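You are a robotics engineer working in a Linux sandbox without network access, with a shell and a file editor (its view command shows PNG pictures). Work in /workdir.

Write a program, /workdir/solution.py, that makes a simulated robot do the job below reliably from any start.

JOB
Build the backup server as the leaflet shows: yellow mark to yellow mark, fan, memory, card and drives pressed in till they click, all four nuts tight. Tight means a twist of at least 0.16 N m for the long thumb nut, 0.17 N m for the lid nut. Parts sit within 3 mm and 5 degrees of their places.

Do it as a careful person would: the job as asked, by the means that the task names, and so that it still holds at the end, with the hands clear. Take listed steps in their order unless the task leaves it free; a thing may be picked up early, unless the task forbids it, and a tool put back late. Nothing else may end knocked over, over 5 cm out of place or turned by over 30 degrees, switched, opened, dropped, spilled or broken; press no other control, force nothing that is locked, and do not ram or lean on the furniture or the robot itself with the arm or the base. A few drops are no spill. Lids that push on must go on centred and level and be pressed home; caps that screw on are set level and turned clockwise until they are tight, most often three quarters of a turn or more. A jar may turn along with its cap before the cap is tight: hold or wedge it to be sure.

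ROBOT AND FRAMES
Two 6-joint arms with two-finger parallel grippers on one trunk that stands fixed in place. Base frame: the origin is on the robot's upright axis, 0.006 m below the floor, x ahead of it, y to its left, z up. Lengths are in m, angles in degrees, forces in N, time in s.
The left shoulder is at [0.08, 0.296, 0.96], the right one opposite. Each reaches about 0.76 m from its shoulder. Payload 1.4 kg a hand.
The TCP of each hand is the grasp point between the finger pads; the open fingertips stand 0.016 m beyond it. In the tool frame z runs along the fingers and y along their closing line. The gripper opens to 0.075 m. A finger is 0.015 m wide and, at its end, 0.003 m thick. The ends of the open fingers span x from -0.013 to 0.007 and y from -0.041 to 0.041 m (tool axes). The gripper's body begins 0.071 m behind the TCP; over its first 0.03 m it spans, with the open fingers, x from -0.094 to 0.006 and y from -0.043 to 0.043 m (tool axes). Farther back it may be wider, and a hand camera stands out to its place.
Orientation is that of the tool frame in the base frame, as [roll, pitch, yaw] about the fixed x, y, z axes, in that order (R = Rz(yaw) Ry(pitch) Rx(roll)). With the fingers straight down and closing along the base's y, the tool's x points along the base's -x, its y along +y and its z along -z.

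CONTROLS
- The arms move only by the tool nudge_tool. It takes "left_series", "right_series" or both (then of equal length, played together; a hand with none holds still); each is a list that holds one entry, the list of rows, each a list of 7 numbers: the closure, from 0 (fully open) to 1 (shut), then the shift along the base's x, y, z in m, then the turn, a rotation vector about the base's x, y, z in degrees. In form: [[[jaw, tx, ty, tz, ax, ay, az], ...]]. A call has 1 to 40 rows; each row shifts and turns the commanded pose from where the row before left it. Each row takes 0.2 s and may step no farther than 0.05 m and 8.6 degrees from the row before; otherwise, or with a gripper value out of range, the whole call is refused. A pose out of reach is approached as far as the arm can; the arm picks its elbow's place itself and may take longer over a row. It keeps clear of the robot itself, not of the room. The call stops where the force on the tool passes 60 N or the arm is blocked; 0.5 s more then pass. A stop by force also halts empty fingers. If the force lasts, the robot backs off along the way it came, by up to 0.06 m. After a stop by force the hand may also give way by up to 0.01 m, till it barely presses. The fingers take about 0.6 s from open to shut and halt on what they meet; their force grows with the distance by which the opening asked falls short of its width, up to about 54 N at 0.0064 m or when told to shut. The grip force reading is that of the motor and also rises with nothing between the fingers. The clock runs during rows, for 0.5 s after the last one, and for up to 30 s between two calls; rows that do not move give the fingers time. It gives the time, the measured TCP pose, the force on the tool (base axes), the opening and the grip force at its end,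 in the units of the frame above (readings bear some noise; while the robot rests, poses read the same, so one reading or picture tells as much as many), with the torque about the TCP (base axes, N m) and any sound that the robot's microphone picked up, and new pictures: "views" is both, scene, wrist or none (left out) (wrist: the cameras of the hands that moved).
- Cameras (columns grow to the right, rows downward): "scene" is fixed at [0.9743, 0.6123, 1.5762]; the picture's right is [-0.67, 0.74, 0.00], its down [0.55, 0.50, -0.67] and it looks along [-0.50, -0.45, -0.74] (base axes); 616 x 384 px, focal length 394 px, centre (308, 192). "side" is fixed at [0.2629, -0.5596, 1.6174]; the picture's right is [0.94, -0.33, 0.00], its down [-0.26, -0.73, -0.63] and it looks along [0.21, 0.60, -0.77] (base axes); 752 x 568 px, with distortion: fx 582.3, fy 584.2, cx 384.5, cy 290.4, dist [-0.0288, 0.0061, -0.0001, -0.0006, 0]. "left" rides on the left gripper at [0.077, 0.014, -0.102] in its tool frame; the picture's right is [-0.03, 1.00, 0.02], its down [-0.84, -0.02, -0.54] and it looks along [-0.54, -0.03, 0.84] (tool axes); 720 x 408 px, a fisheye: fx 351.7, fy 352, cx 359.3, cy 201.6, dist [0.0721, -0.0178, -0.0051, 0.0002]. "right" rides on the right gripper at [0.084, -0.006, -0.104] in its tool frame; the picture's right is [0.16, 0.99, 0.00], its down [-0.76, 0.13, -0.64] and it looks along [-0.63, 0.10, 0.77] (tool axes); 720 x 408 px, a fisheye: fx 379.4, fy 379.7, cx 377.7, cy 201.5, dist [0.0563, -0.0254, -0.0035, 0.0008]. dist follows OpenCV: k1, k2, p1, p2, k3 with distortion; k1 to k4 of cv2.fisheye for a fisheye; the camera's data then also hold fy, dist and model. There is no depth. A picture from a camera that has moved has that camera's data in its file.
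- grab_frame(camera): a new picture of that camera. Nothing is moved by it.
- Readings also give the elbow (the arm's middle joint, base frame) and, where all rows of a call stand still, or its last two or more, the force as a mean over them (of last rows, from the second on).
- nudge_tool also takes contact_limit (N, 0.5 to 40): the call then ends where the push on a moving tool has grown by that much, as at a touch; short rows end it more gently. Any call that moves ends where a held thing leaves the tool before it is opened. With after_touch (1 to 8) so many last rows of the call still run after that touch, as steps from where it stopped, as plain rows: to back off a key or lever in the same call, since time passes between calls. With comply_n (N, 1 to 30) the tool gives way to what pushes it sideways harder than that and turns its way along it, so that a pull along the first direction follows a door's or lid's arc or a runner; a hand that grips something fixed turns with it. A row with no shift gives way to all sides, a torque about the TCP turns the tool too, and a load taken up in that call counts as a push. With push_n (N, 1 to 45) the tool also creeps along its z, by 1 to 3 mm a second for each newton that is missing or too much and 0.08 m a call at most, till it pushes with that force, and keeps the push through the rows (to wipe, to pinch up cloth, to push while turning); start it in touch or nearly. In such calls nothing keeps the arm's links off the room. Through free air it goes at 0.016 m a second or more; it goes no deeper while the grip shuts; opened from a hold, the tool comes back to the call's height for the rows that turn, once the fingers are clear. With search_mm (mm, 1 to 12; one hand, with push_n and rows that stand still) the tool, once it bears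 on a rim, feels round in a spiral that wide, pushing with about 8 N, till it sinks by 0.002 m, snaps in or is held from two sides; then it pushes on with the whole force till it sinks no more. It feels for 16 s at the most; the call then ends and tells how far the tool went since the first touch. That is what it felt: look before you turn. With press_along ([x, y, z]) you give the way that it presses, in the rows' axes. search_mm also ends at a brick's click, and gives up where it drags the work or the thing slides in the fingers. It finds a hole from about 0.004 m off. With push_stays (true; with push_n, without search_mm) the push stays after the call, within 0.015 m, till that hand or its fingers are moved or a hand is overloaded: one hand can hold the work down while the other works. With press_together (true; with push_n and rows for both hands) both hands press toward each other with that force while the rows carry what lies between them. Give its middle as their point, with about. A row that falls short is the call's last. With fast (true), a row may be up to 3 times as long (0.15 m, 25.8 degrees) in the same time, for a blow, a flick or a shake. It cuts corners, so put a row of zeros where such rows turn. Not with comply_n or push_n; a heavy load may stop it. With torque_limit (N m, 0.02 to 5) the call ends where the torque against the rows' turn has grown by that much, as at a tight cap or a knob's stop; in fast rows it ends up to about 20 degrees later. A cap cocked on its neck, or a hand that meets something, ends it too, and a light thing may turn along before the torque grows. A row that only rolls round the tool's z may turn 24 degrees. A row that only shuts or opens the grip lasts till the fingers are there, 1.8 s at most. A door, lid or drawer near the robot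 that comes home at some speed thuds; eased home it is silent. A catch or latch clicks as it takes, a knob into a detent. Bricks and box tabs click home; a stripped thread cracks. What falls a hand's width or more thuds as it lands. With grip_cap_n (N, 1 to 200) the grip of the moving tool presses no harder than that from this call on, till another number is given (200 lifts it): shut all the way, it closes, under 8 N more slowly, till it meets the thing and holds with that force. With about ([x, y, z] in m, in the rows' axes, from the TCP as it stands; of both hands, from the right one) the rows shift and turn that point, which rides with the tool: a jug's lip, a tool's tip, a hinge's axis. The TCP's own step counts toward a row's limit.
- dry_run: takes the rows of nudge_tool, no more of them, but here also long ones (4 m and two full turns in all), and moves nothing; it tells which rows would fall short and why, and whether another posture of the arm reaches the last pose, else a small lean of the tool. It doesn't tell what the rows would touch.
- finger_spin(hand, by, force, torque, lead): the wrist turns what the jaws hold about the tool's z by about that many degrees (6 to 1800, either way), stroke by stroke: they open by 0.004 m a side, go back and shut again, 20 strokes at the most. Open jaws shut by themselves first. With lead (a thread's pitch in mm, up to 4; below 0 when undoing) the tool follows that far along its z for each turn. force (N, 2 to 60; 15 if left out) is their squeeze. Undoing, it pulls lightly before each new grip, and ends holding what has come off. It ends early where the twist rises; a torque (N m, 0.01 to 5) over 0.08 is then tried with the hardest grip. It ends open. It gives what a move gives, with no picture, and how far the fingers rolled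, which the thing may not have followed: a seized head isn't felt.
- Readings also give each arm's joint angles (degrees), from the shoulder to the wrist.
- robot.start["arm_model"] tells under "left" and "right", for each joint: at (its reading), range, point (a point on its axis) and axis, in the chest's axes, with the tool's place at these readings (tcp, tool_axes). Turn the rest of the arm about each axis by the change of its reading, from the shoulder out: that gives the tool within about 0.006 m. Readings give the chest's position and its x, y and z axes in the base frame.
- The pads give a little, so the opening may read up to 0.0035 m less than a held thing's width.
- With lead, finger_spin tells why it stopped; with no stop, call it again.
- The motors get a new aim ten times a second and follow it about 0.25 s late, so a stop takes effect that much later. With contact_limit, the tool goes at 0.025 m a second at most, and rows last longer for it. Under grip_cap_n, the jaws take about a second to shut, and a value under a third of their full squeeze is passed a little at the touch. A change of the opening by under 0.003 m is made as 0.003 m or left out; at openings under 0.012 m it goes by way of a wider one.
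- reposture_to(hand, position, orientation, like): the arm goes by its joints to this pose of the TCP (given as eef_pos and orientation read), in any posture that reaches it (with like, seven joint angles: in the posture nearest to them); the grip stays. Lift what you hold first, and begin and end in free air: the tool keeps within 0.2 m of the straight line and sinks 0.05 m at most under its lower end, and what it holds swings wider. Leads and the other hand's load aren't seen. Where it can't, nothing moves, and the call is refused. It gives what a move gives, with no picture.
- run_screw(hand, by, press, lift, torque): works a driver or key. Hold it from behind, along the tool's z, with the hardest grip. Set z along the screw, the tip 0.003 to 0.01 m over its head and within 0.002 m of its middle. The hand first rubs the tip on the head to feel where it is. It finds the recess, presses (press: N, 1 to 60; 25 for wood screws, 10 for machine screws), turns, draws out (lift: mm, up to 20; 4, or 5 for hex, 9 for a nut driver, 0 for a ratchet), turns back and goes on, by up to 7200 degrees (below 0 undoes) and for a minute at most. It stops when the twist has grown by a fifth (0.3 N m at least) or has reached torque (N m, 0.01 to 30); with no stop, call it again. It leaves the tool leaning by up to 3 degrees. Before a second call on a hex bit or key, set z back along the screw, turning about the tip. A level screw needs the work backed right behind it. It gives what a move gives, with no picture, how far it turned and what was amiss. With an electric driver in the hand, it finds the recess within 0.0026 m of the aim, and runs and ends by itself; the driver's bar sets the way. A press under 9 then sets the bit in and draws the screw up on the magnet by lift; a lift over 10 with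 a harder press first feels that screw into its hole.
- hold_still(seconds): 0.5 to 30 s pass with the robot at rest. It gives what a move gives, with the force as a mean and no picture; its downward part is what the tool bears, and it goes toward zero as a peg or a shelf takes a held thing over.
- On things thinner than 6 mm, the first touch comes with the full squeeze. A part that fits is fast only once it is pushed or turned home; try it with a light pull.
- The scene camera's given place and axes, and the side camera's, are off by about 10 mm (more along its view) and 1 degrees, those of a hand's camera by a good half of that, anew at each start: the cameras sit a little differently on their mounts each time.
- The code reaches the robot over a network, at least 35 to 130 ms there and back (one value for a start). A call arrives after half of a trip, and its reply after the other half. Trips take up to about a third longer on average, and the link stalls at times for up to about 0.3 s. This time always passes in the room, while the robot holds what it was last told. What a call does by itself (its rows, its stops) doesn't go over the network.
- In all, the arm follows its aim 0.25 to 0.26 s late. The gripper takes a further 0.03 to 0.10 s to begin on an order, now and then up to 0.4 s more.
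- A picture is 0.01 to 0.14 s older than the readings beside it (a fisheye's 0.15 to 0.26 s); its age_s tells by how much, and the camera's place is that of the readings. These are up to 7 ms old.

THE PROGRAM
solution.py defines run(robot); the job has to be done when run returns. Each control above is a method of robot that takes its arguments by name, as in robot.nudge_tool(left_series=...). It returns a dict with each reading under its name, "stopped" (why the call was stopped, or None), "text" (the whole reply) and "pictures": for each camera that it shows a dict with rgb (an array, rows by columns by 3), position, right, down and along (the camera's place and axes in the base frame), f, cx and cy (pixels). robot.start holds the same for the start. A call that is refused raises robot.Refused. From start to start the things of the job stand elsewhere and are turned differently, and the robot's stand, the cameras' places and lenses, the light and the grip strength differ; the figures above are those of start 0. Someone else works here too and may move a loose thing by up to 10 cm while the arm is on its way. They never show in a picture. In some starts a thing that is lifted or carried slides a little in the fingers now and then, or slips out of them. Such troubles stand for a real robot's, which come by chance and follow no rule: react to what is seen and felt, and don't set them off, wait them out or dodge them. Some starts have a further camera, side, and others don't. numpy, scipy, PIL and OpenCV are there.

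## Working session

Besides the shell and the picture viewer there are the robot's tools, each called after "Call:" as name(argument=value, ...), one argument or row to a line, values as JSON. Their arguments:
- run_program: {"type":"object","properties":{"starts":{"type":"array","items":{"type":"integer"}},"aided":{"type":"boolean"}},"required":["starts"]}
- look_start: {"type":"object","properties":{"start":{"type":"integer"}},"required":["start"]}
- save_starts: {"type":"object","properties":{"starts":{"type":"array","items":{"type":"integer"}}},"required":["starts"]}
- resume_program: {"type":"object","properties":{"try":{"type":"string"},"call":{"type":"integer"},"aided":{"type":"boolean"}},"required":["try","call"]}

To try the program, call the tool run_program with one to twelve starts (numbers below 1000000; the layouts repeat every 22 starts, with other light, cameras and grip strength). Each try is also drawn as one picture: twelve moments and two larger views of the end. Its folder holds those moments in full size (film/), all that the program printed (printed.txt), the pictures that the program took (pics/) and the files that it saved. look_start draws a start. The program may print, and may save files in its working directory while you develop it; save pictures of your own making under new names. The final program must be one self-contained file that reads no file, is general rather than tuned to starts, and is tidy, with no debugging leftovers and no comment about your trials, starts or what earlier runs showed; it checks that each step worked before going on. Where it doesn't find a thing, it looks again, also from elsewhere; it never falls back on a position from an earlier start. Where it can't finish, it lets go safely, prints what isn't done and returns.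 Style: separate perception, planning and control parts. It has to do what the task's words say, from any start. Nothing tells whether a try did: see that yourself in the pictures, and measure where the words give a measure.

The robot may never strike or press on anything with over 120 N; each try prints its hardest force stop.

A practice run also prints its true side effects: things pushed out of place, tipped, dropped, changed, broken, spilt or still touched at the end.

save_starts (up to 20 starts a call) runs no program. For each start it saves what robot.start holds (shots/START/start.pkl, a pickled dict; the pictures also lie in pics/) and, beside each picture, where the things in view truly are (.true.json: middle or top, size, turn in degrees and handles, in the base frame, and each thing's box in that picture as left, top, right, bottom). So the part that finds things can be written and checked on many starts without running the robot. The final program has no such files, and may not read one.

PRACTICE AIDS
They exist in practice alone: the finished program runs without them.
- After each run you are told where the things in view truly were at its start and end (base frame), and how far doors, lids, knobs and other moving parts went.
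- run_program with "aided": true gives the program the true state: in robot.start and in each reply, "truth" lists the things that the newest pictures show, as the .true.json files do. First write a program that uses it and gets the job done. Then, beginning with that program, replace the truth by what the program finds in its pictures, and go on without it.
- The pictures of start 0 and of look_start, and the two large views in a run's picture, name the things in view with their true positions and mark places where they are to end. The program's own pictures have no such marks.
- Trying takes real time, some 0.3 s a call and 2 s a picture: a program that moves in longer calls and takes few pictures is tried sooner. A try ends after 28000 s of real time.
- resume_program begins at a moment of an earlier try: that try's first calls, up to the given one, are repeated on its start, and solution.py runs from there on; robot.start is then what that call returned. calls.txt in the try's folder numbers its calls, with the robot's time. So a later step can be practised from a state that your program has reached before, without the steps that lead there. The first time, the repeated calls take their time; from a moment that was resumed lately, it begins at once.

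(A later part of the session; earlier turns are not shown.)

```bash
        super().__init__(belief, None, np.eye(4), doubt(0, 0))
        self.kind, self.size = kind, size

    @property
    def found(self):
        return self.parent is not None

    @property
    def scale(self):
        return self.size.values[0]

    @property
    def middle(self):
        return carry(self.pose, self.kind.model.middle * self.scale)

    def body(self):
        return Body(self.kind.model, self.pose, self.scale)
E
cat > src/e_scene.py <<'E'


# =============================================================================
# Perception: keeping track of the scene
# =============================================================================

TABLE_TOP = Model([box((150, 1100), 900, (-30, 0), TABLE)], spacing=500)
PART_KINDS = (PROCESSOR, SINK, THUMB_NUT, THUMB_NUT, FAN, MEMORY, MEMORY, CARD, DRIVE, DRIVE, LID, LID_NUT, LID_NUT)


class Scene:
    """The arms, the table and the things of the job, kept up to date from readings and pictures."""

    def __init__(self, start):
        self.belief = Belief()
        self.arms = [Arm(self.belief, name, start) for name in ('left', 'right')]
        self.size = Numbers(self.belief, [1.0], [0.045])
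        self.table = Node(self.belief, None, shift(z=0.74), doubt((0, 0, 12), 0))
        self.frame = Thing(self.belief, FRAME, self.size)
        self.board = Thing(self.belief, PARTS_BOARD, self.size)
        self.parts = [Thing(self.belief, kind, self.size) for kind in PART_KINDS]
        self.things = [self.frame, self.board] + self.parts

    @property
    def scale(self):
        return self.size.values[0]

    def other(self, arm):
        return self.arms[arm is self.arms[0]]

    def bodies(self, without=()):
        """The table and what is known to be on it or in the hands."""
        things = [thing for thing in self.things if thing.found and thing not in without]
        return [thing.body() for thing in things] + [Body(TABLE_TOP, self.table.pose, 1.0)]


class Sight:
    """A picture just taken by an arm's camera, to be compared with the scene."""

    def __init__(self, scene, arm, picture):
        self.scene, self.arm, self.view = scene, arm, View(picture)

    def as_seen(self, bodies):
        to_camera = inverse(self.arm.camera.pose)
        return [body._replace(pose=to_camera @ body.pose) for body in bodies]

    @cached_property
    def past_hands(self):
        """The picture, blanked where the hands are in the way."""
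        hands = self.as_seen([arm.body() for arm in self.scene.arms])
        return np.where(self.view.covered(hands)[..., None], np.float32(np.nan), self.view.image)

    def relative(self, node, scaled):
        """A node's pose in the camera's axes, and how its look changes with each unknown."""
        camera, origin = self.arm.camera, node.pose[:3, 3]
        pose = inverse(camera.pose) @ node.pose
        slopes = step_axes(camera.pose).T @ (node.slopes(origin) - camera.slopes(origin))
        if scaled:
            slopes[:3, self.scene.size.slots] = -pose[:3, 3:] / self.scene.scale
        return pose, slopes

    def believe(self, node, fit, error, scaled=True):
        """Takes a fit into the belief; the error is that of the model."""
        scale = self.scene.scale

        def measure():
            pose, slopes = self.relative(node, scaled)
            pose[:3, 3] *= scale / self.scene.scale if scaled else 1
            return step_between(pose, fit.pose), slopes

        information = fit.information @ inverse(np.eye(6) + error @ fit.information)
        self.scene.belief.fuse(measure, information, rounds=3 if norm(measure()[0][:3]) > 4 * MM else 1)

    def fit_fingers(self):
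        """Learns how the camera sits on the hand."""
        error = doubt(0.4, 0.15)
        covariance = self.scene.belief.doubt(self.relative(self.arm.tool, False)[1]) + error
        hand, = self.as_seen([self.arm.body()])
        start = rough_fit(self.view, hand, [], self.view.image, covariance)
        fit = fine_fit(self.view, hand._replace(pose=start), [], hand.pose, covariance)
        if fit.score > 0.65:
            self.believe(self.arm.tool, fit, error, scaled=False)
        return fit

    def fit(self, thing, leeway=None):
        """Looks for a thing near where it is believed to be, or a leeway (its parent's axes) farther."""
        covariance = self.scene.belief.doubt(self.relative(thing, True)[1]) + model_error(thing.kind)
        if leeway is not None:
            axes = step_axes(inverse(self.arm.camera.pose) @ thing.base)
            covariance = covariance + axes @ leeway @ axes.T
        body, *others = self.as_seen([thing.body()] + self.scene.bodies(without=[thing]))
        start = rough_fit(self.view, body, others, self.past_hands, covariance)
        hands = self.as_seen([arm.body() for arm in self.scene.arms])
        return fine_fit(self.view, body._replace(pose=start), others + hands, body.pose, covariance)


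def model_error(kind):
    return doubt(0.15, np.degrees(0.2 * MM / kind.model.radius))
E
cat > dev/e2.py <<'E'
import sys,glob,os,time; sys.path.insert(0,'/workdir/dev')
os.environ.setdefault('OPENBLAS_NUM_THREADS','1')
from lg import *
cv2.setNumThreads(1)
for _f in sorted(glob.glob('/workdir/src/*.py')): exec(compile(open(_f).read(),_f,'exec'))
np.set_printoptions(precision=2,suppress=True,linewidth=200)
exec(open('/workdir/dev/aid.py').read())
SURV=sorted((int(d.split('start')[1])%22,d.split('/')[-1]) for d in glob.glob('/workdir/runs/00[67]_start*'))
E
cat > dev/aid.py <<'E'
def sb(a,b):
    s=step_between(a,b); return np.r_[s[:3]*1000,np.degrees(s[3:])]
def overlay(sight,things=None,k=2,g=0.6,roi=None,hands=False):
    v=sight.view; sc=sight.scene
    im=cv2.resize((255*(v.rgb/255.)**g).astype(np.uint8),None,fx=k,fy=k,interpolation=cv2.INTER_CUBIC); allp=[]
    B=sight.as_seen(sc.bodies()+[a.body() for a in sc.arms])
    for b in sight.as_seen([t.body() for t in (things or sc.things) if t.found]+[sight.arm.body()]*hands):
        m=b.model; eye=inverse(b.pose)[:3,3]/b.scale; fa=np.einsum('nfk,nk->nf',m.normals,eye-m.points)>0
        sel=(fa[:,0]!=fa[:,1]); P=carry(b.pose,m.points[sel]*b.scale)
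        P=P[cast(B,unit(P))[0]>norm(P)-.001]; p=v.project(P); p=p[v.inside(p)]; allp.append(p)
        for u,w in ((p+.5)*k-.5).round().astype(int): im[w:w+1+(k>2),u:u+1+(k>2)]=(255,0,255)
    if roi is not None and len(allp[0]):
        c=((allp[0].min(0)+allp[0].max(0))/2*k).astype(int); h=np.array(roi)//2; c=np.clip(c,h,np.array(im.shape[1::-1])-h)
        im=im[c[1]-h[1]:c[1]+h[1],c[0]-h[0]:c[0]+h[0]].copy()
    return im
def true_poses(t,kind,scale):
    """candidate poses from a truth record"""
    R=[turn(Z,t['yaw'])]
    if t['tilt']>45: R=[turn(Z,a)@turn(Y,b) for a in range(0,360,30) for b in ((90,) if kind.round else (90,-90))]
    return [shift(*t['centre'])@r@shift(*-kind.model.middle*scale) for r in R]
def truth_of(scene,truth):
    out={}
    for th in scene.things:
        c=[t for t in truth if t['name']in(th.kind.name,'server '+th.kind.name) and not any(t is o for o in out.values())]
        if c: out[th]=c[0]
    return out
def all_truth(L):
    out=[]
    for e in L:
        for t in e[1].get('truth',[]):
            if not any(o['name']==t['name'] and norm(np.array(o['centre'])-t['centre'])<.012 for o in out): out.append(t)
    return out
E
cat > dev/t1.py <<'E'
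from e2 import *
def track(run,verbose=False,cb=None):
    L=[e for e in load(run) if e[0] in('start','survey')]; sc=Scene(L[0][1]); T=truth_of(sc,all_truth(L)); s0=T[sc.frame]['size'][0]/.26; z0=T[sc.frame]['centre'][2]-.055*s0
    S={}
    for th in(sc.frame,sc.board):
        p=true_poses(T[th],th.kind,s0)[0]; p[2,3]=.74; th.put(sc.table,p,doubt((1,1,0),(0,0,.5)))
    for rnd in(0,1):
      for i,(tag,r,c) in enumerate(L):
        for a in sc.arms: a.read(r)
        for a in sc.arms:
            s=Sight(sc,a,r['pictures'][a.name]); o=[]
            if rnd==0: f=s.fit_fingers(); S.setdefault('fing',[]).append(f.score); o.append('fing %.2f'%f.score)
            for th in sc.things[:2 if rnd==0 else None]:
                if th not in T: continue
                if not th.found:
                    best=None
                    if not s.view.inside(s.view.project(carry(inverse(a.camera.pose),T[th]['centre']))): continue
                    for p in true_poses(T[th],th.kind,sc.scale):
                        p[2,3]+=sc.table.pose[2,3]-z0; th.put(sc.table,p,doubt(3,(6,6,10))); f=s.fit(th)
                        if best is None or f.score>best[0].score: best=f,p
                    f,p=best; th.put(sc.table,p,doubt(3,(6,6,10)))
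                    if f.score<.6 or f.share<.7: th.parent=None; continue
                else: f=s.fit(th)
                if f.share>.35 and f.count>25:
                    if rnd: S.setdefault(th.kind.name,[]).append(f.score)
                    o.append('%s %.2f/%.1f'%(th.kind.name.split()[-1][:4],f.score,f.share))
                    if f.score>.5: s.believe(th,f,model_error(th.kind))
            if verbose: print(i,a.name[0],' '.join(o))
            if cb and rnd: cb(i,s)
    print(run,'sc %.3f/%.3f z %.1f'%(sc.scale,s0,(sc.table.pose[2,3]-z0)*1000),sc.arms[0].linkage.offsets.values.round(1),sc.arms[1].linkage.offsets.values.round(1),'miss',[t.kind.name for t in sc.things if not t.found],'err %.1f'%max(norm(t.middle-T[t]['centre'])*1000 for t in sc.parts if t.found))
    return sc,S
if __name__=='__main__':
    ims=[]; t=time.time()
    track(SURV[int(sys.argv[1])][1],True,lambda i,s:ims.append(overlay(s,hands=True)))
    print(time.time()-t); mont([ims[k] for k in(7,9)],1,g=1)
E
cd dev; rm -f ../v/a.png; python t1.py 4
```

```text
0 l fing 0.91 fram 0.85/0.7 boar 0.83/0.6
0 r fing 0.94 fram 0.68/0.7 boar 0.99/0.8
1 l fing 0.94 fram 0.76/0.7
1 r fing 0.88 fram 0.30/0.8 boar 0.03/0.7
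2 l fing 0.95 fram 0.79/0.7
2 r fing 0.92 fram 0.68/0.6 boar 0.84/0.8
3 l fing 0.90 fram 0.82/0.7
3 r fing 0.88 fram 0.74/1.0 boar 0.90/0.5
4 l fing 0.95 fram 0.76/0.8 boar 0.74/0.5
4 r fing 0.97 boar 0.82/0.7
5 l fing 0.95 fram 0.76/0.9 boar 0.79/0.6
5 r fing 0.95 fram 0.81/0.7 boar 0.74/0.5
6 l fing 0.94 fram 0.84/0.6
6 r fing 0.93 boar 0.88/0.5
0 l fram 0.83/0.7 boar 0.84/0.6 proc 0.93/1.0 nut 0.99/1.0 fan 0.81/0.7 modu 0.66/1.0 modu 0.71/1.0 card 0.89/1.0 nut 1.00/1.0 nut 0.89/1.0
0 r fram 0.64/0.8 boar 0.99/0.8 proc 0.83/1.0 sink 0.81/1.0 nut 1.00/1.0 nut 0.66/1.0 fan 0.92/0.5 nut 0.89/0.9 nut 0.83/1.0
1 l fram 0.80/0.7 lid 1.00/0.7 nut 0.76/1.0 nut 0.79/1.0
1 r fram 0.80/0.7 boar 0.97/0.7 proc 1.00/0.4 sink 0.72/0.5 nut 1.00/1.0 nut 0.72/1.0 fan 0.84/1.0 modu 0.84/0.7 modu 0.71/0.4 lid 0.95/0.5 nut 0.90/1.0
2 l fram 0.79/0.7 lid 1.00/0.4
2 r fram 0.72/0.6 boar 0.85/0.8 proc 0.97/0.8 nut 0.89/1.0 modu 0.91/0.7 modu 0.85/1.0 card 0.71/1.0 driv 0.88/0.9
3 l fram 0.83/0.7 lid 1.00/0.6 nut 0.84/1.0
3 r fram 0.73/1.0 boar 0.99/0.5 nut 1.00/0.7 nut 0.82/1.0 modu 0.73/1.0 modu 0.99/1.0 card 0.84/0.8 driv 0.88/0.4
4 l fram 0.75/0.8 boar 0.84/0.5 nut 0.95/0.8 modu 0.76/1.0 card 0.91/1.0 driv 0.87/0.9 nut 0.84/1.0 nut 0.76/1.0
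4 r boar 0.85/0.7 proc 1.00/1.0 sink 0.86/1.0 nut 0.99/1.0 fan 0.77/1.0 modu 0.89/1.0 modu 0.81/1.0 card 0.59/1.0 driv 0.85/1.0 driv 0.72/0.8
5 l fram 0.78/0.9 boar 0.99/0.5 proc 0.91/0.5 fan 0.80/0.6 driv 0.49/0.6 driv 0.74/0.6 nut 0.65/0.8 nut 0.76/1.0
5 r fram 0.82/0.7 boar 1.00/0.4 sink 0.74/1.0 nut 0.95/1.0 nut 0.73/0.5 fan 0.52/0.5 modu 0.96/1.0 modu 0.90/1.0 card 0.69/1.0 driv 0.88/0.8 driv 0.96/0.6
6 l fram 0.83/0.6 proc 0.81/1.0 sink 0.84/0.4 nut 0.97/0.6 fan 1.00/0.5 modu 0.73/1.0 modu 0.80/0.7 nut 0.77/1.0 nut 0.78/0.8
6 r boar 1.00/0.4 proc 1.00/0.8 nut 1.00/1.0 nut 0.78/1.0 fan 0.81/0.7 modu 0.75/1.0 modu 0.92/1.0 card 0.74/0.9
006_start26 sc 1.012/1.004 z -1.7 [ 1.2 -0.6  1.   0.8  1.6 -3. ] [-0.4  2.4 -3.2  4.7 -0.1 -3.7] miss [] err 8.7
4.026593208312988
```

```bash
cd /workdir; ls; ls src dev; wc -l src/*.py dev/*.py
```

```text
dev
old
pics
runs
shots
solution.py
src
start0
tools
v
dev:
aid.py
ba.py
boot.py
e2.py
env.py
finger.pkl
fit_finger.py
fit_finger2.py
fit_frame.py
fit_lid.py
fit_parts.py
fit_parts2.py
frame.pkl
kin.py
lg.py
parts.pkl
sect.py
t1.py
top.py
tr.py
xbase.py
zoom.py

src:
a_geometry.py
b_models.py
c_view.py
d_belief.py
e_scene.py
  207 src/a_geometry.py
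  117 src/b_models.py
  192 src/c_view.py
  248 src/d_belief.py
   98 src/e_scene.py
   32 dev/aid.py
   95 dev/ba.py
   31 dev/boot.py
    8 dev/e2.py
   18 dev/env.py
   31 dev/fit_finger.py
   24 dev/fit_finger2.py
   41 dev/fit_frame.py
   25 dev/fit_lid.py
   42 dev/fit_parts.py
   24 dev/fit_parts2.py
   27 dev/kin.py
   13 dev/lg.py
   15 dev/sect.py
   35 dev/t1.py
   17 dev/top.py
    7 dev/tr.py
   71 dev/xbase.py
   11 dev/zoom.py
 1429 total
```

```bash
cd /workdir; cat src/a_geometry.py src/b_models.py
```

```text
"""Builds the backup server with two arms, guided by the hand cameras."""

import heapq
import itertools
from collections import namedtuple
from functools import cached_property, lru_cache

import cv2
import numpy as np
from scipy.spatial import ConvexHull

# =============================================================================
# Geometry: poses are 4 x 4 matrices, lengths are in m, angles in degrees
# =============================================================================

MM = 0.001
X, Y, Z = np.eye(3)


def shift(x=0.0, y=0.0, z=0.0):
    pose = np.eye(4)
    pose[:3, 3] = x, y, z
    return pose


def turn(axis, degrees):
    pose = np.eye(4)
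    pose[:3, :3] = cv2.Rodrigues(np.radians(degrees) * np.asarray(axis, float))[0]
    return pose


inverse = np.linalg.inv


def carry(pose, points):
    """The points, given in the axes of a pose (or of each of many), in the outer ones."""
    origin = pose[:3, 3] if pose.ndim == 2 else pose[..., None, :3, 3]
    return np.asarray(points) @ pose[..., :3, :3].swapaxes(-1, -2) + origin


def stepped(pose, step):
    """The pose shifted and turned about its own origin by a 6-vector (m, rad; outer axes)."""
    result = pose.copy()
    result[:3, :3] = cv2.Rodrigues(np.array(step[3:6], float))[0] @ pose[:3, :3]
    result[:3, 3] += step[:3]
    return result


def step_between(start, end):
    """The 6-vector that `stepped` needs to get from one pose to the other."""
    m = end[:3, :3] @ start[:3, :3].T
    spin = 0.5 * np.array([m[2, 1] - m[1, 2], m[0, 2] - m[2, 0], m[1, 0] - m[0, 1]])
    if np.trace(m) < 2.99999:
        spin = cv2.Rodrigues(m)[0][:, 0]
    return np.concatenate([end[:3, 3] - start[:3, 3], spin])


def turned_about(pose, point, axis, degrees):
    return shift(*point) @ turn(axis, degrees) @ shift(*-np.asarray(point)) @ pose


def norm(vectors):
    return np.sqrt(np.square(vectors).sum(-1))


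def unit(vectors):
    return vectors / (norm(vectors)[..., None] + 1e-12)


def heading(vector):
    return np.degrees(np.arctan2(vector[1], vector[0]))


def angle_between(a, b):
    return np.degrees(np.arccos(np.clip(unit(a) @ unit(b), -1, 1)))


def wrapped(degrees):
    return (degrees + 180.0) % 360.0 - 180.0


def lever(offsets):
    """Matrices (3 x 6) that give the shift of points at these offsets from the origin of a step."""
    x, y, z = np.moveaxis(offsets, -1, 0)
    result = np.zeros(x.shape + (3, 6))
    result[..., :3] = np.eye(3)
    for row, column, value in (0, 4, z), (0, 5, -y), (1, 3, -z), (1, 5, x), (2, 3, y), (2, 4, -x):
        result[..., row, column] = value
    return result


def step_axes(pose):
    """The matrix that turns a step from the pose's axes into the outer ones."""
    return np.kron(np.eye(2), pose[:3, :3])


def doubt(millimetres, degrees):
    """The covariance of a step with these deviations, each given once or per axis."""
    return np.diag(np.square(np.r_[np.ones(3) * millimetres * MM, np.radians(np.ones(3) * degrees)]))


def pairs(*choices):
    return itertools.product(*choices)


SIDES = (1, -1)


class Solid:
    """A convex body of one colour, given by its corners in mm. A plain one shows no edges."""

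    def __init__(self, corners, colour, plain=False, rounding=0.0):
        self.corners = np.array(corners, float) * MM
        self.colour = colour
        self.rounding = rounding * MM
        hull = ConvexHull(self.corners)
        self.planes = hull.equations[np.unique(hull.equations.round(7), axis=0, return_index=True)[1]]
        self.edges = []
        for face, others in enumerate([] if plain else hull.neighbors):
            for opposite, other in enumerate(others):
                normals = hull.equations[[face, other], :3]
                if face < other and normals[0] @ normals[1] < 0.99999:
                    self.edges.append((self.corners[np.delete(hull.simplices[face], opposite)], normals))


def box(xs, ys, zs, colour, plain=False):
    """A box between the given bounds; a single number stands for that far to both sides."""
    bounds = [(-b, b) if np.isscalar(b) else b for b in (xs, ys, zs)]
    return Solid(list(pairs(*bounds)), colour, plain)


def prism(outline, zs, colour, rounding=0.0):
    return Solid([(x, y, z) for z in zs for x, y in outline], colour, rounding=rounding)


def cylinder(x, y, radius, zs, colour):
    angles = np.linspace(0, 2 * np.pi, 24 if radius > 5 else 12, endpoint=False)
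    return prism(list(zip(x + radius * np.cos(angles), y + radius * np.sin(angles))), zs, colour, radius)


class Model:
    """A rigid set of solids, with points strung along its edges."""

    def __init__(self, solids, spacing=2.0):
        self.corners = np.vstack([s.corners for s in solids])
        self.corners = self.corners[ConvexHull(self.corners).vertices]
        self.low = np.array([s.corners.min(0) for s in solids], np.float32)
        self.high = np.array([s.corners.max(0) for s in solids], np.float32)
        self.rounding = np.array([s.rounding for s in solids], np.float32)
        self.bulky = np.flatnonzero((self.high - self.low).min(1) > 0.5 * MM)
        self.middle = (self.low.min(0) + self.high.max(0)) / 2
        self.radius = norm(self.corners - self.middle).max()
        self.colours = np.array([s.colour for s in solids])
        most = max(len(s.planes) for s in solids)
        self.planes = np.array([np.resize(s.planes, (most, 4)) for s in solids], np.float32)
        rows = []
        for index, solid in enumerate(solids):
            for (a, b), normals in solid.edges:
                count = int(norm(b - a) / (spacing * MM) + 0.8)
                rows += [(a + (b - a) * (k + 0.5) / count, unit(b - a), normals, index) for k in range(count)]
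        order = np.random.default_rng(0).permutation(len(rows))
        self.points, self.tangents, self.normals, self.owners = (np.array(column)[order] for column in zip(*rows))

    def cast(self, origin, rays):
        """How far each ray runs to the first solid it meets (inf: none), and which that is."""
        depth, which = np.full(len(rays), np.inf), np.zeros(len(rays), int)
        origin, rays = origin.astype(np.float32), rays.astype(np.float32)
        slowness = 1 / (rays + np.float32(1e-12))
        enter, leave = np.float32(0), np.float32(np.inf)
        for axis in range(3):
            a = slowness[:, axis, None] * (self.low[:, axis] - origin[axis])
            b = slowness[:, axis, None] * (self.high[:, axis] - origin[axis])
            enter, leave = np.maximum(enter, np.minimum(a, b)), np.minimum(leave, np.maximum(a, b))
        ray, solid = np.nonzero(enter <= leave)
        closing = np.einsum('npk,nk->np', self.planes[solid, :, :3], rays[ray]) + np.float32(1e-12)
        reach = -(self.planes[:, :, :3] @ origin + self.planes[:, :, 3])[solid] / closing
        enter = np.where(closing < 0, reach, 0).max(1)
        hits = np.flatnonzero((enter > 0) & (enter <= np.where(closing > 0, reach, np.inf).min(1)))
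        hits = hits[np.argsort(-enter[hits])]
        depth[ray[hits]], which[ray[hits]] = enter[hits], solid[hits]
        return depth, which

    def distance(self, points, within):
        """How far points lie outside the solids' rounded boxes (below 0: inside), where that is near."""
        points = points.astype(np.float32)
        result = np.full(len(points), within, np.float32)
        near = ((self.low < points.max(0) + within) & (self.high > points.min(0) - within)).all(1)
        for index in self.bulky[near[self.bulky]]:
            low, high, rounding = self.low[index], self.high[index], self.rounding[index]
            x, y, z = np.maximum(low - points, points - high).T
            x, y = x + rounding, y + rounding
            flat = np.where((x > 0) & (y > 0), np.hypot(x, y), np.maximum(x, y)) - rounding
            result = np.minimum(result, np.where((flat > 0) & (z > 0), np.hypot(flat, z), np.maximum(flat, z)))
        return result

    @cached_property
    def skin(self):
        """Points spread over the surface, the outermost corners among them."""
        cell = min(12 * MM, self.radius / 4)
        points = [self.points]
        for index in self.bulky[self.rounding[self.bulky] == 0]:
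            spans = zip(self.low[index], self.high[index])
            points.append(list(pairs(*(np.linspace(a, b, int((b - a) / cell) + 2) for a, b in spans))))
        points = np.vstack(points)
        points = points[self.distance(points, cell) > -0.5 * MM]
        points = points[np.unique(np.floor(points / cell), axis=0, return_index=True)[1]]
        return np.vstack([self.corners[::1 + len(self.corners) // 32], points])


# =============================================================================
# The things of the job: their shapes in mm at the nominal size, and their seats
# =============================================================================

BLACK, GREEN, YELLOW, GOLD, BRASS, STEEL, WHITE, RED, BLUE, PURPLE, GREY, FINGER, WOOD, TABLE, ROOM = range(15)
PALETTE = np.array([
    (30, 30, 32), (15, 75, 40), (170, 150, 25), (130, 105, 35), (100, 75, 20),
    (130, 130, 135), (165, 165, 160), (115, 15, 10), (15, 35, 90), (70, 45, 130),
    (95, 100, 110), (70, 70, 72), (110, 80, 45), (60, 80, 100), (80, 80, 80)], np.float32)

# A place where two fingers can hold a thing: its middle and the width there (mm), and the closing line.
Pinch = namedtuple('Pinch', 'middle width line')


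class Kind:
    """A sort of thing: its shape, the turns about z that leave it the same, and where it can be held."""

    def __init__(self, name, solids, twins=(0,), pinches=(), spacing=2.0):
        self.name = name
        self.model = Model(solids, spacing)
        self.twins = np.array([turn(Z, angle) for angle in twins])
        self.round = len(twins) > 4
        self.pinches = [Pinch(*pinch) for pinch in pinches]


def corner_mark(x, y, legs, z):
    return prism([(x, y), (x + legs, y), (x, y + legs)], (z, z + 0.1), YELLOW)


def frame_solids():
    solids = [box(130, 98, (0, 5), BLACK), box((-114, 54), 75, (7, 10), GREEN), corner_mark(-56.2, -36.2, 15, 10),
              box((-42.4, 2.4), 22.4, (10, 16.1), BLACK), box((-36.2, -3.8), 16.2, (16.1, 16.2), GOLD),
              box((-108, -99.6), 20.3, (10, 17.5), BLACK)]
    for a in SIDES:
        solids += [box((-42.4, 2.4), (a * 19.5, a * 22.4), (16.1, 17.5), BLACK),
                   box((-20 + a * 19.5, -20 + a * 22.4), 19.5, (16.1, 17.5), BLACK),
                   cylinder(-20 + a * 44, 0, 4, (10, 20), STEEL), cylinder(-20 + a * 44, 0, 2.6, (20, 38), STEEL),
                   box((-86.7, 46.7), (a * 56, a * 64), (10, 16.6), BLACK),
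                   box((-108.2, -99.4), (a * 20.3, a * 27.3), (10, 20.6), BLACK if a > 0 else YELLOW)]
    for a, b in pairs(SIDES, SIDES):
        solids += [cylinder(-20 + a * 56, b * 34, 4.2, (10, 17.5), STEEL),
                   box((-20 + a * 66.9, -20 + a * 73.8), (b * 55.7, b * 64.3), (10, 20.4), BLACK if a > 0 else YELLOW),
                   cylinder(a * 120, b * 88, 5, (5, 94), BRASS),
                   cylinder(a * 120, b * 88, 2.5, (94, 110 if a == b else 103), STEEL)]
    for x, a in pairs((72.2, 102.1), SIDES):
        solids.append(box((x - 8.2, x + 8.2), (a * 50.5, a * 54), (5, 39.8), BLACK))
        solids += [box((x + b * 5.2, x + b * 8.2), (a * 42, a * 50.5), (5, 39.8), BLACK) for b in SIDES]
    return solids


def sink_solids():
    solids = [box(28, 28, (0, 21), STEEL)]
    for a in SIDES:
        solids += [box((a * 28, a * 54), 10.9, (0, 3.9), STEEL), cylinder(a * 44, 0, 3, (3.9, 4), BLACK),
                   box((a * 25.5, a * 28), 28, (21, 25), STEEL)]
        solids += [box((a * 15.3, a * 25.5), (b * 25.5, b * 28), (21, 25), STEEL) for b in SIDES]
    return solids


def lid_solids():
    solids = [box(130, 98, (0, 4), WHITE), box(45.2, 6.5, (17.8, 29.9), BLACK)]
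    for a in SIDES:
        solids.append(box((a * 34.5, a * 45.3), 5.6, (4, 17.8), BLACK))
        solids += [box((x - 1.75, x + 1.75), (a * 33.2, a * 76.8), (4, 4.1), BLACK) for x in range(-90, 91, 10)]
    return solids


def parts_board_solids():
    solids = [box(120, 150, (0, 8), WOOD), box((-95, -73), (-117, -95), (8, 16), WOOD, plain=True)]
    racks = (-40, 45, 1.2, 6), (0, 45, 1.2, 6), (40, 12, 1.3, 8), (82, 35, 5.4, 20), (124, 35, 5.4, 20)
    for (y, span, gap, height), a, b in pairs(racks, SIDES, SIDES):
        x = -35 + a * span
        solids.append(box((x - 4, x + 4), (y + b * gap, y + b * (gap + 4.3)), (8, 8 + height), WOOD, plain=True))
    return solids


ANY_TURN = range(0, 360, 10)
FRAME = Kind('server frame', frame_solids(), spacing=2.5)
PARTS_BOARD = Kind('parts board', parts_board_solids(), spacing=4)
PROCESSOR = Kind('processor', [box(18.7, 18.7, (0, 2.2), GREEN), box(15, 15, (2.2, 4.3), GREEN),
                               box(15, 15, (4.3, 4.4), WHITE), corner_mark(-15, -15, 12.2, 4.4)],
                 pinches=[((0, 0, 1), 37.5, X), ((0, 0, 1), 37.5, Y)], spacing=1.5)
SINK = Kind('heat sink', sink_solids(), (0, 180), [((0, 0, 15), 56, Y), ((0, 0, 16), 56, X)])
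THUMB_NUT = Kind('long thumb nut', [cylinder(0, 0, 7.9, (0, 2.2), RED), cylinder(0, 0, 5.3, (2.2, 28.3), RED),
                                    cylinder(0, 0, 9.1, (28.3, 41.3), RED)],
                 ANY_TURN, [((0, 0, 35), 18, Y), ((0, 0, 14), 10.5, Y)], spacing=1.2)
FAN = Kind('processor fan', [box(24.9, 24.9, (0, 14.7), BLACK), cylinder(0, 0, 10.2, (14.7, 14.8), WHITE)],
           (0, 90, 180, 270), [((0, 0, 10), 50, Y)], spacing=1.5)
MEMORY = Kind('memory module', [box(66.6, 0.7, (0, 9), GOLD), box((-51.9, 66.4), 3.27, (9, 33), BLUE),
                                box((-66.4, -51.9), 3.27, (9, 33), YELLOW)],
              pinches=[((x, 0, 24), 6.5, Y) for x in (0, -45, 45)])
CARD = Kind('network card', [box(0.8, 20, (0, 10.6), GOLD), box(0.8, (-25.6, 40.1), (10.6, 55.1), GREEN),
                             box(5.9, (-11.6, 22), (26.5, 53), BLACK), box(6.9, (-39.9, -25.6), (16.1, 55), YELLOW)],
            pinches=[((0, 3, 44), 12, X), ((0, -33, 35.5), 39, Z)], spacing=1.5)
DRIVE = Kind('backup drive', [box(4.7, 50.1, (0, 70), GREY), box(4.8, 35.1, (28.2, 53.4), WHITE),
                              box(4.8, 35.1, (53.4, 63.2), PURPLE)],
             (0, 180), [((0, 0, 60), 9.5, X)])
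LID = Kind('server lid', lid_solids(), (0, 180), [((0, 0, 23), 13, Y)], spacing=4)
LID_NUT = Kind('lid nut', [cylinder(0, 0, 7.3, (0, 5), BRASS), cylinder(0, 0, 11, (5, 16.7), BRASS)],
               ANY_TURN, [((0, 0, 11), 22, Y)], spacing=1.2)


@lru_cache(maxsize=None)
def hand_model(side, opening):
    """The gripper in the tool's axes, at an opening in mm; the fingers alone show edges."""
    blade = [(5.9, -0.15, 16), (-4.7, -0.15, 16), (5.9, 2.75, 16), (-18.5, 0.35, 3.7),
             (-66.7, 2.8, -55.5), (7.7, 2.8, -55), (7.7, 14.1, -55)]
    rib = [(7.4, 1.7, -15.1), (7.4, 7.75, -15.1), (7.7, 23.5, -53.8), (7.8, 23.5, -61.7),
           (7.8, 3.6, -61.7), (-28.7, 3.6, -61.9), (-28.7, 23.5, -61.9)]
    solids = [Solid([(x, a * (y + opening / 2), z) for x, y, z in corners], FINGER)
              for corners, a in pairs((blade, rib), SIDES)]
    rack = (side * (opening / 2 - 35), side * (opening / 2 + 23))
    return Model(solids + [box((-14, 8), rack, (-80, -62), FINGER, plain=True),
                           box((-94, 7), 43, (-101, -70), FINGER, plain=True),
                           box((-79, -9), 35, (-270, -101), FINGER, plain=True)])
```

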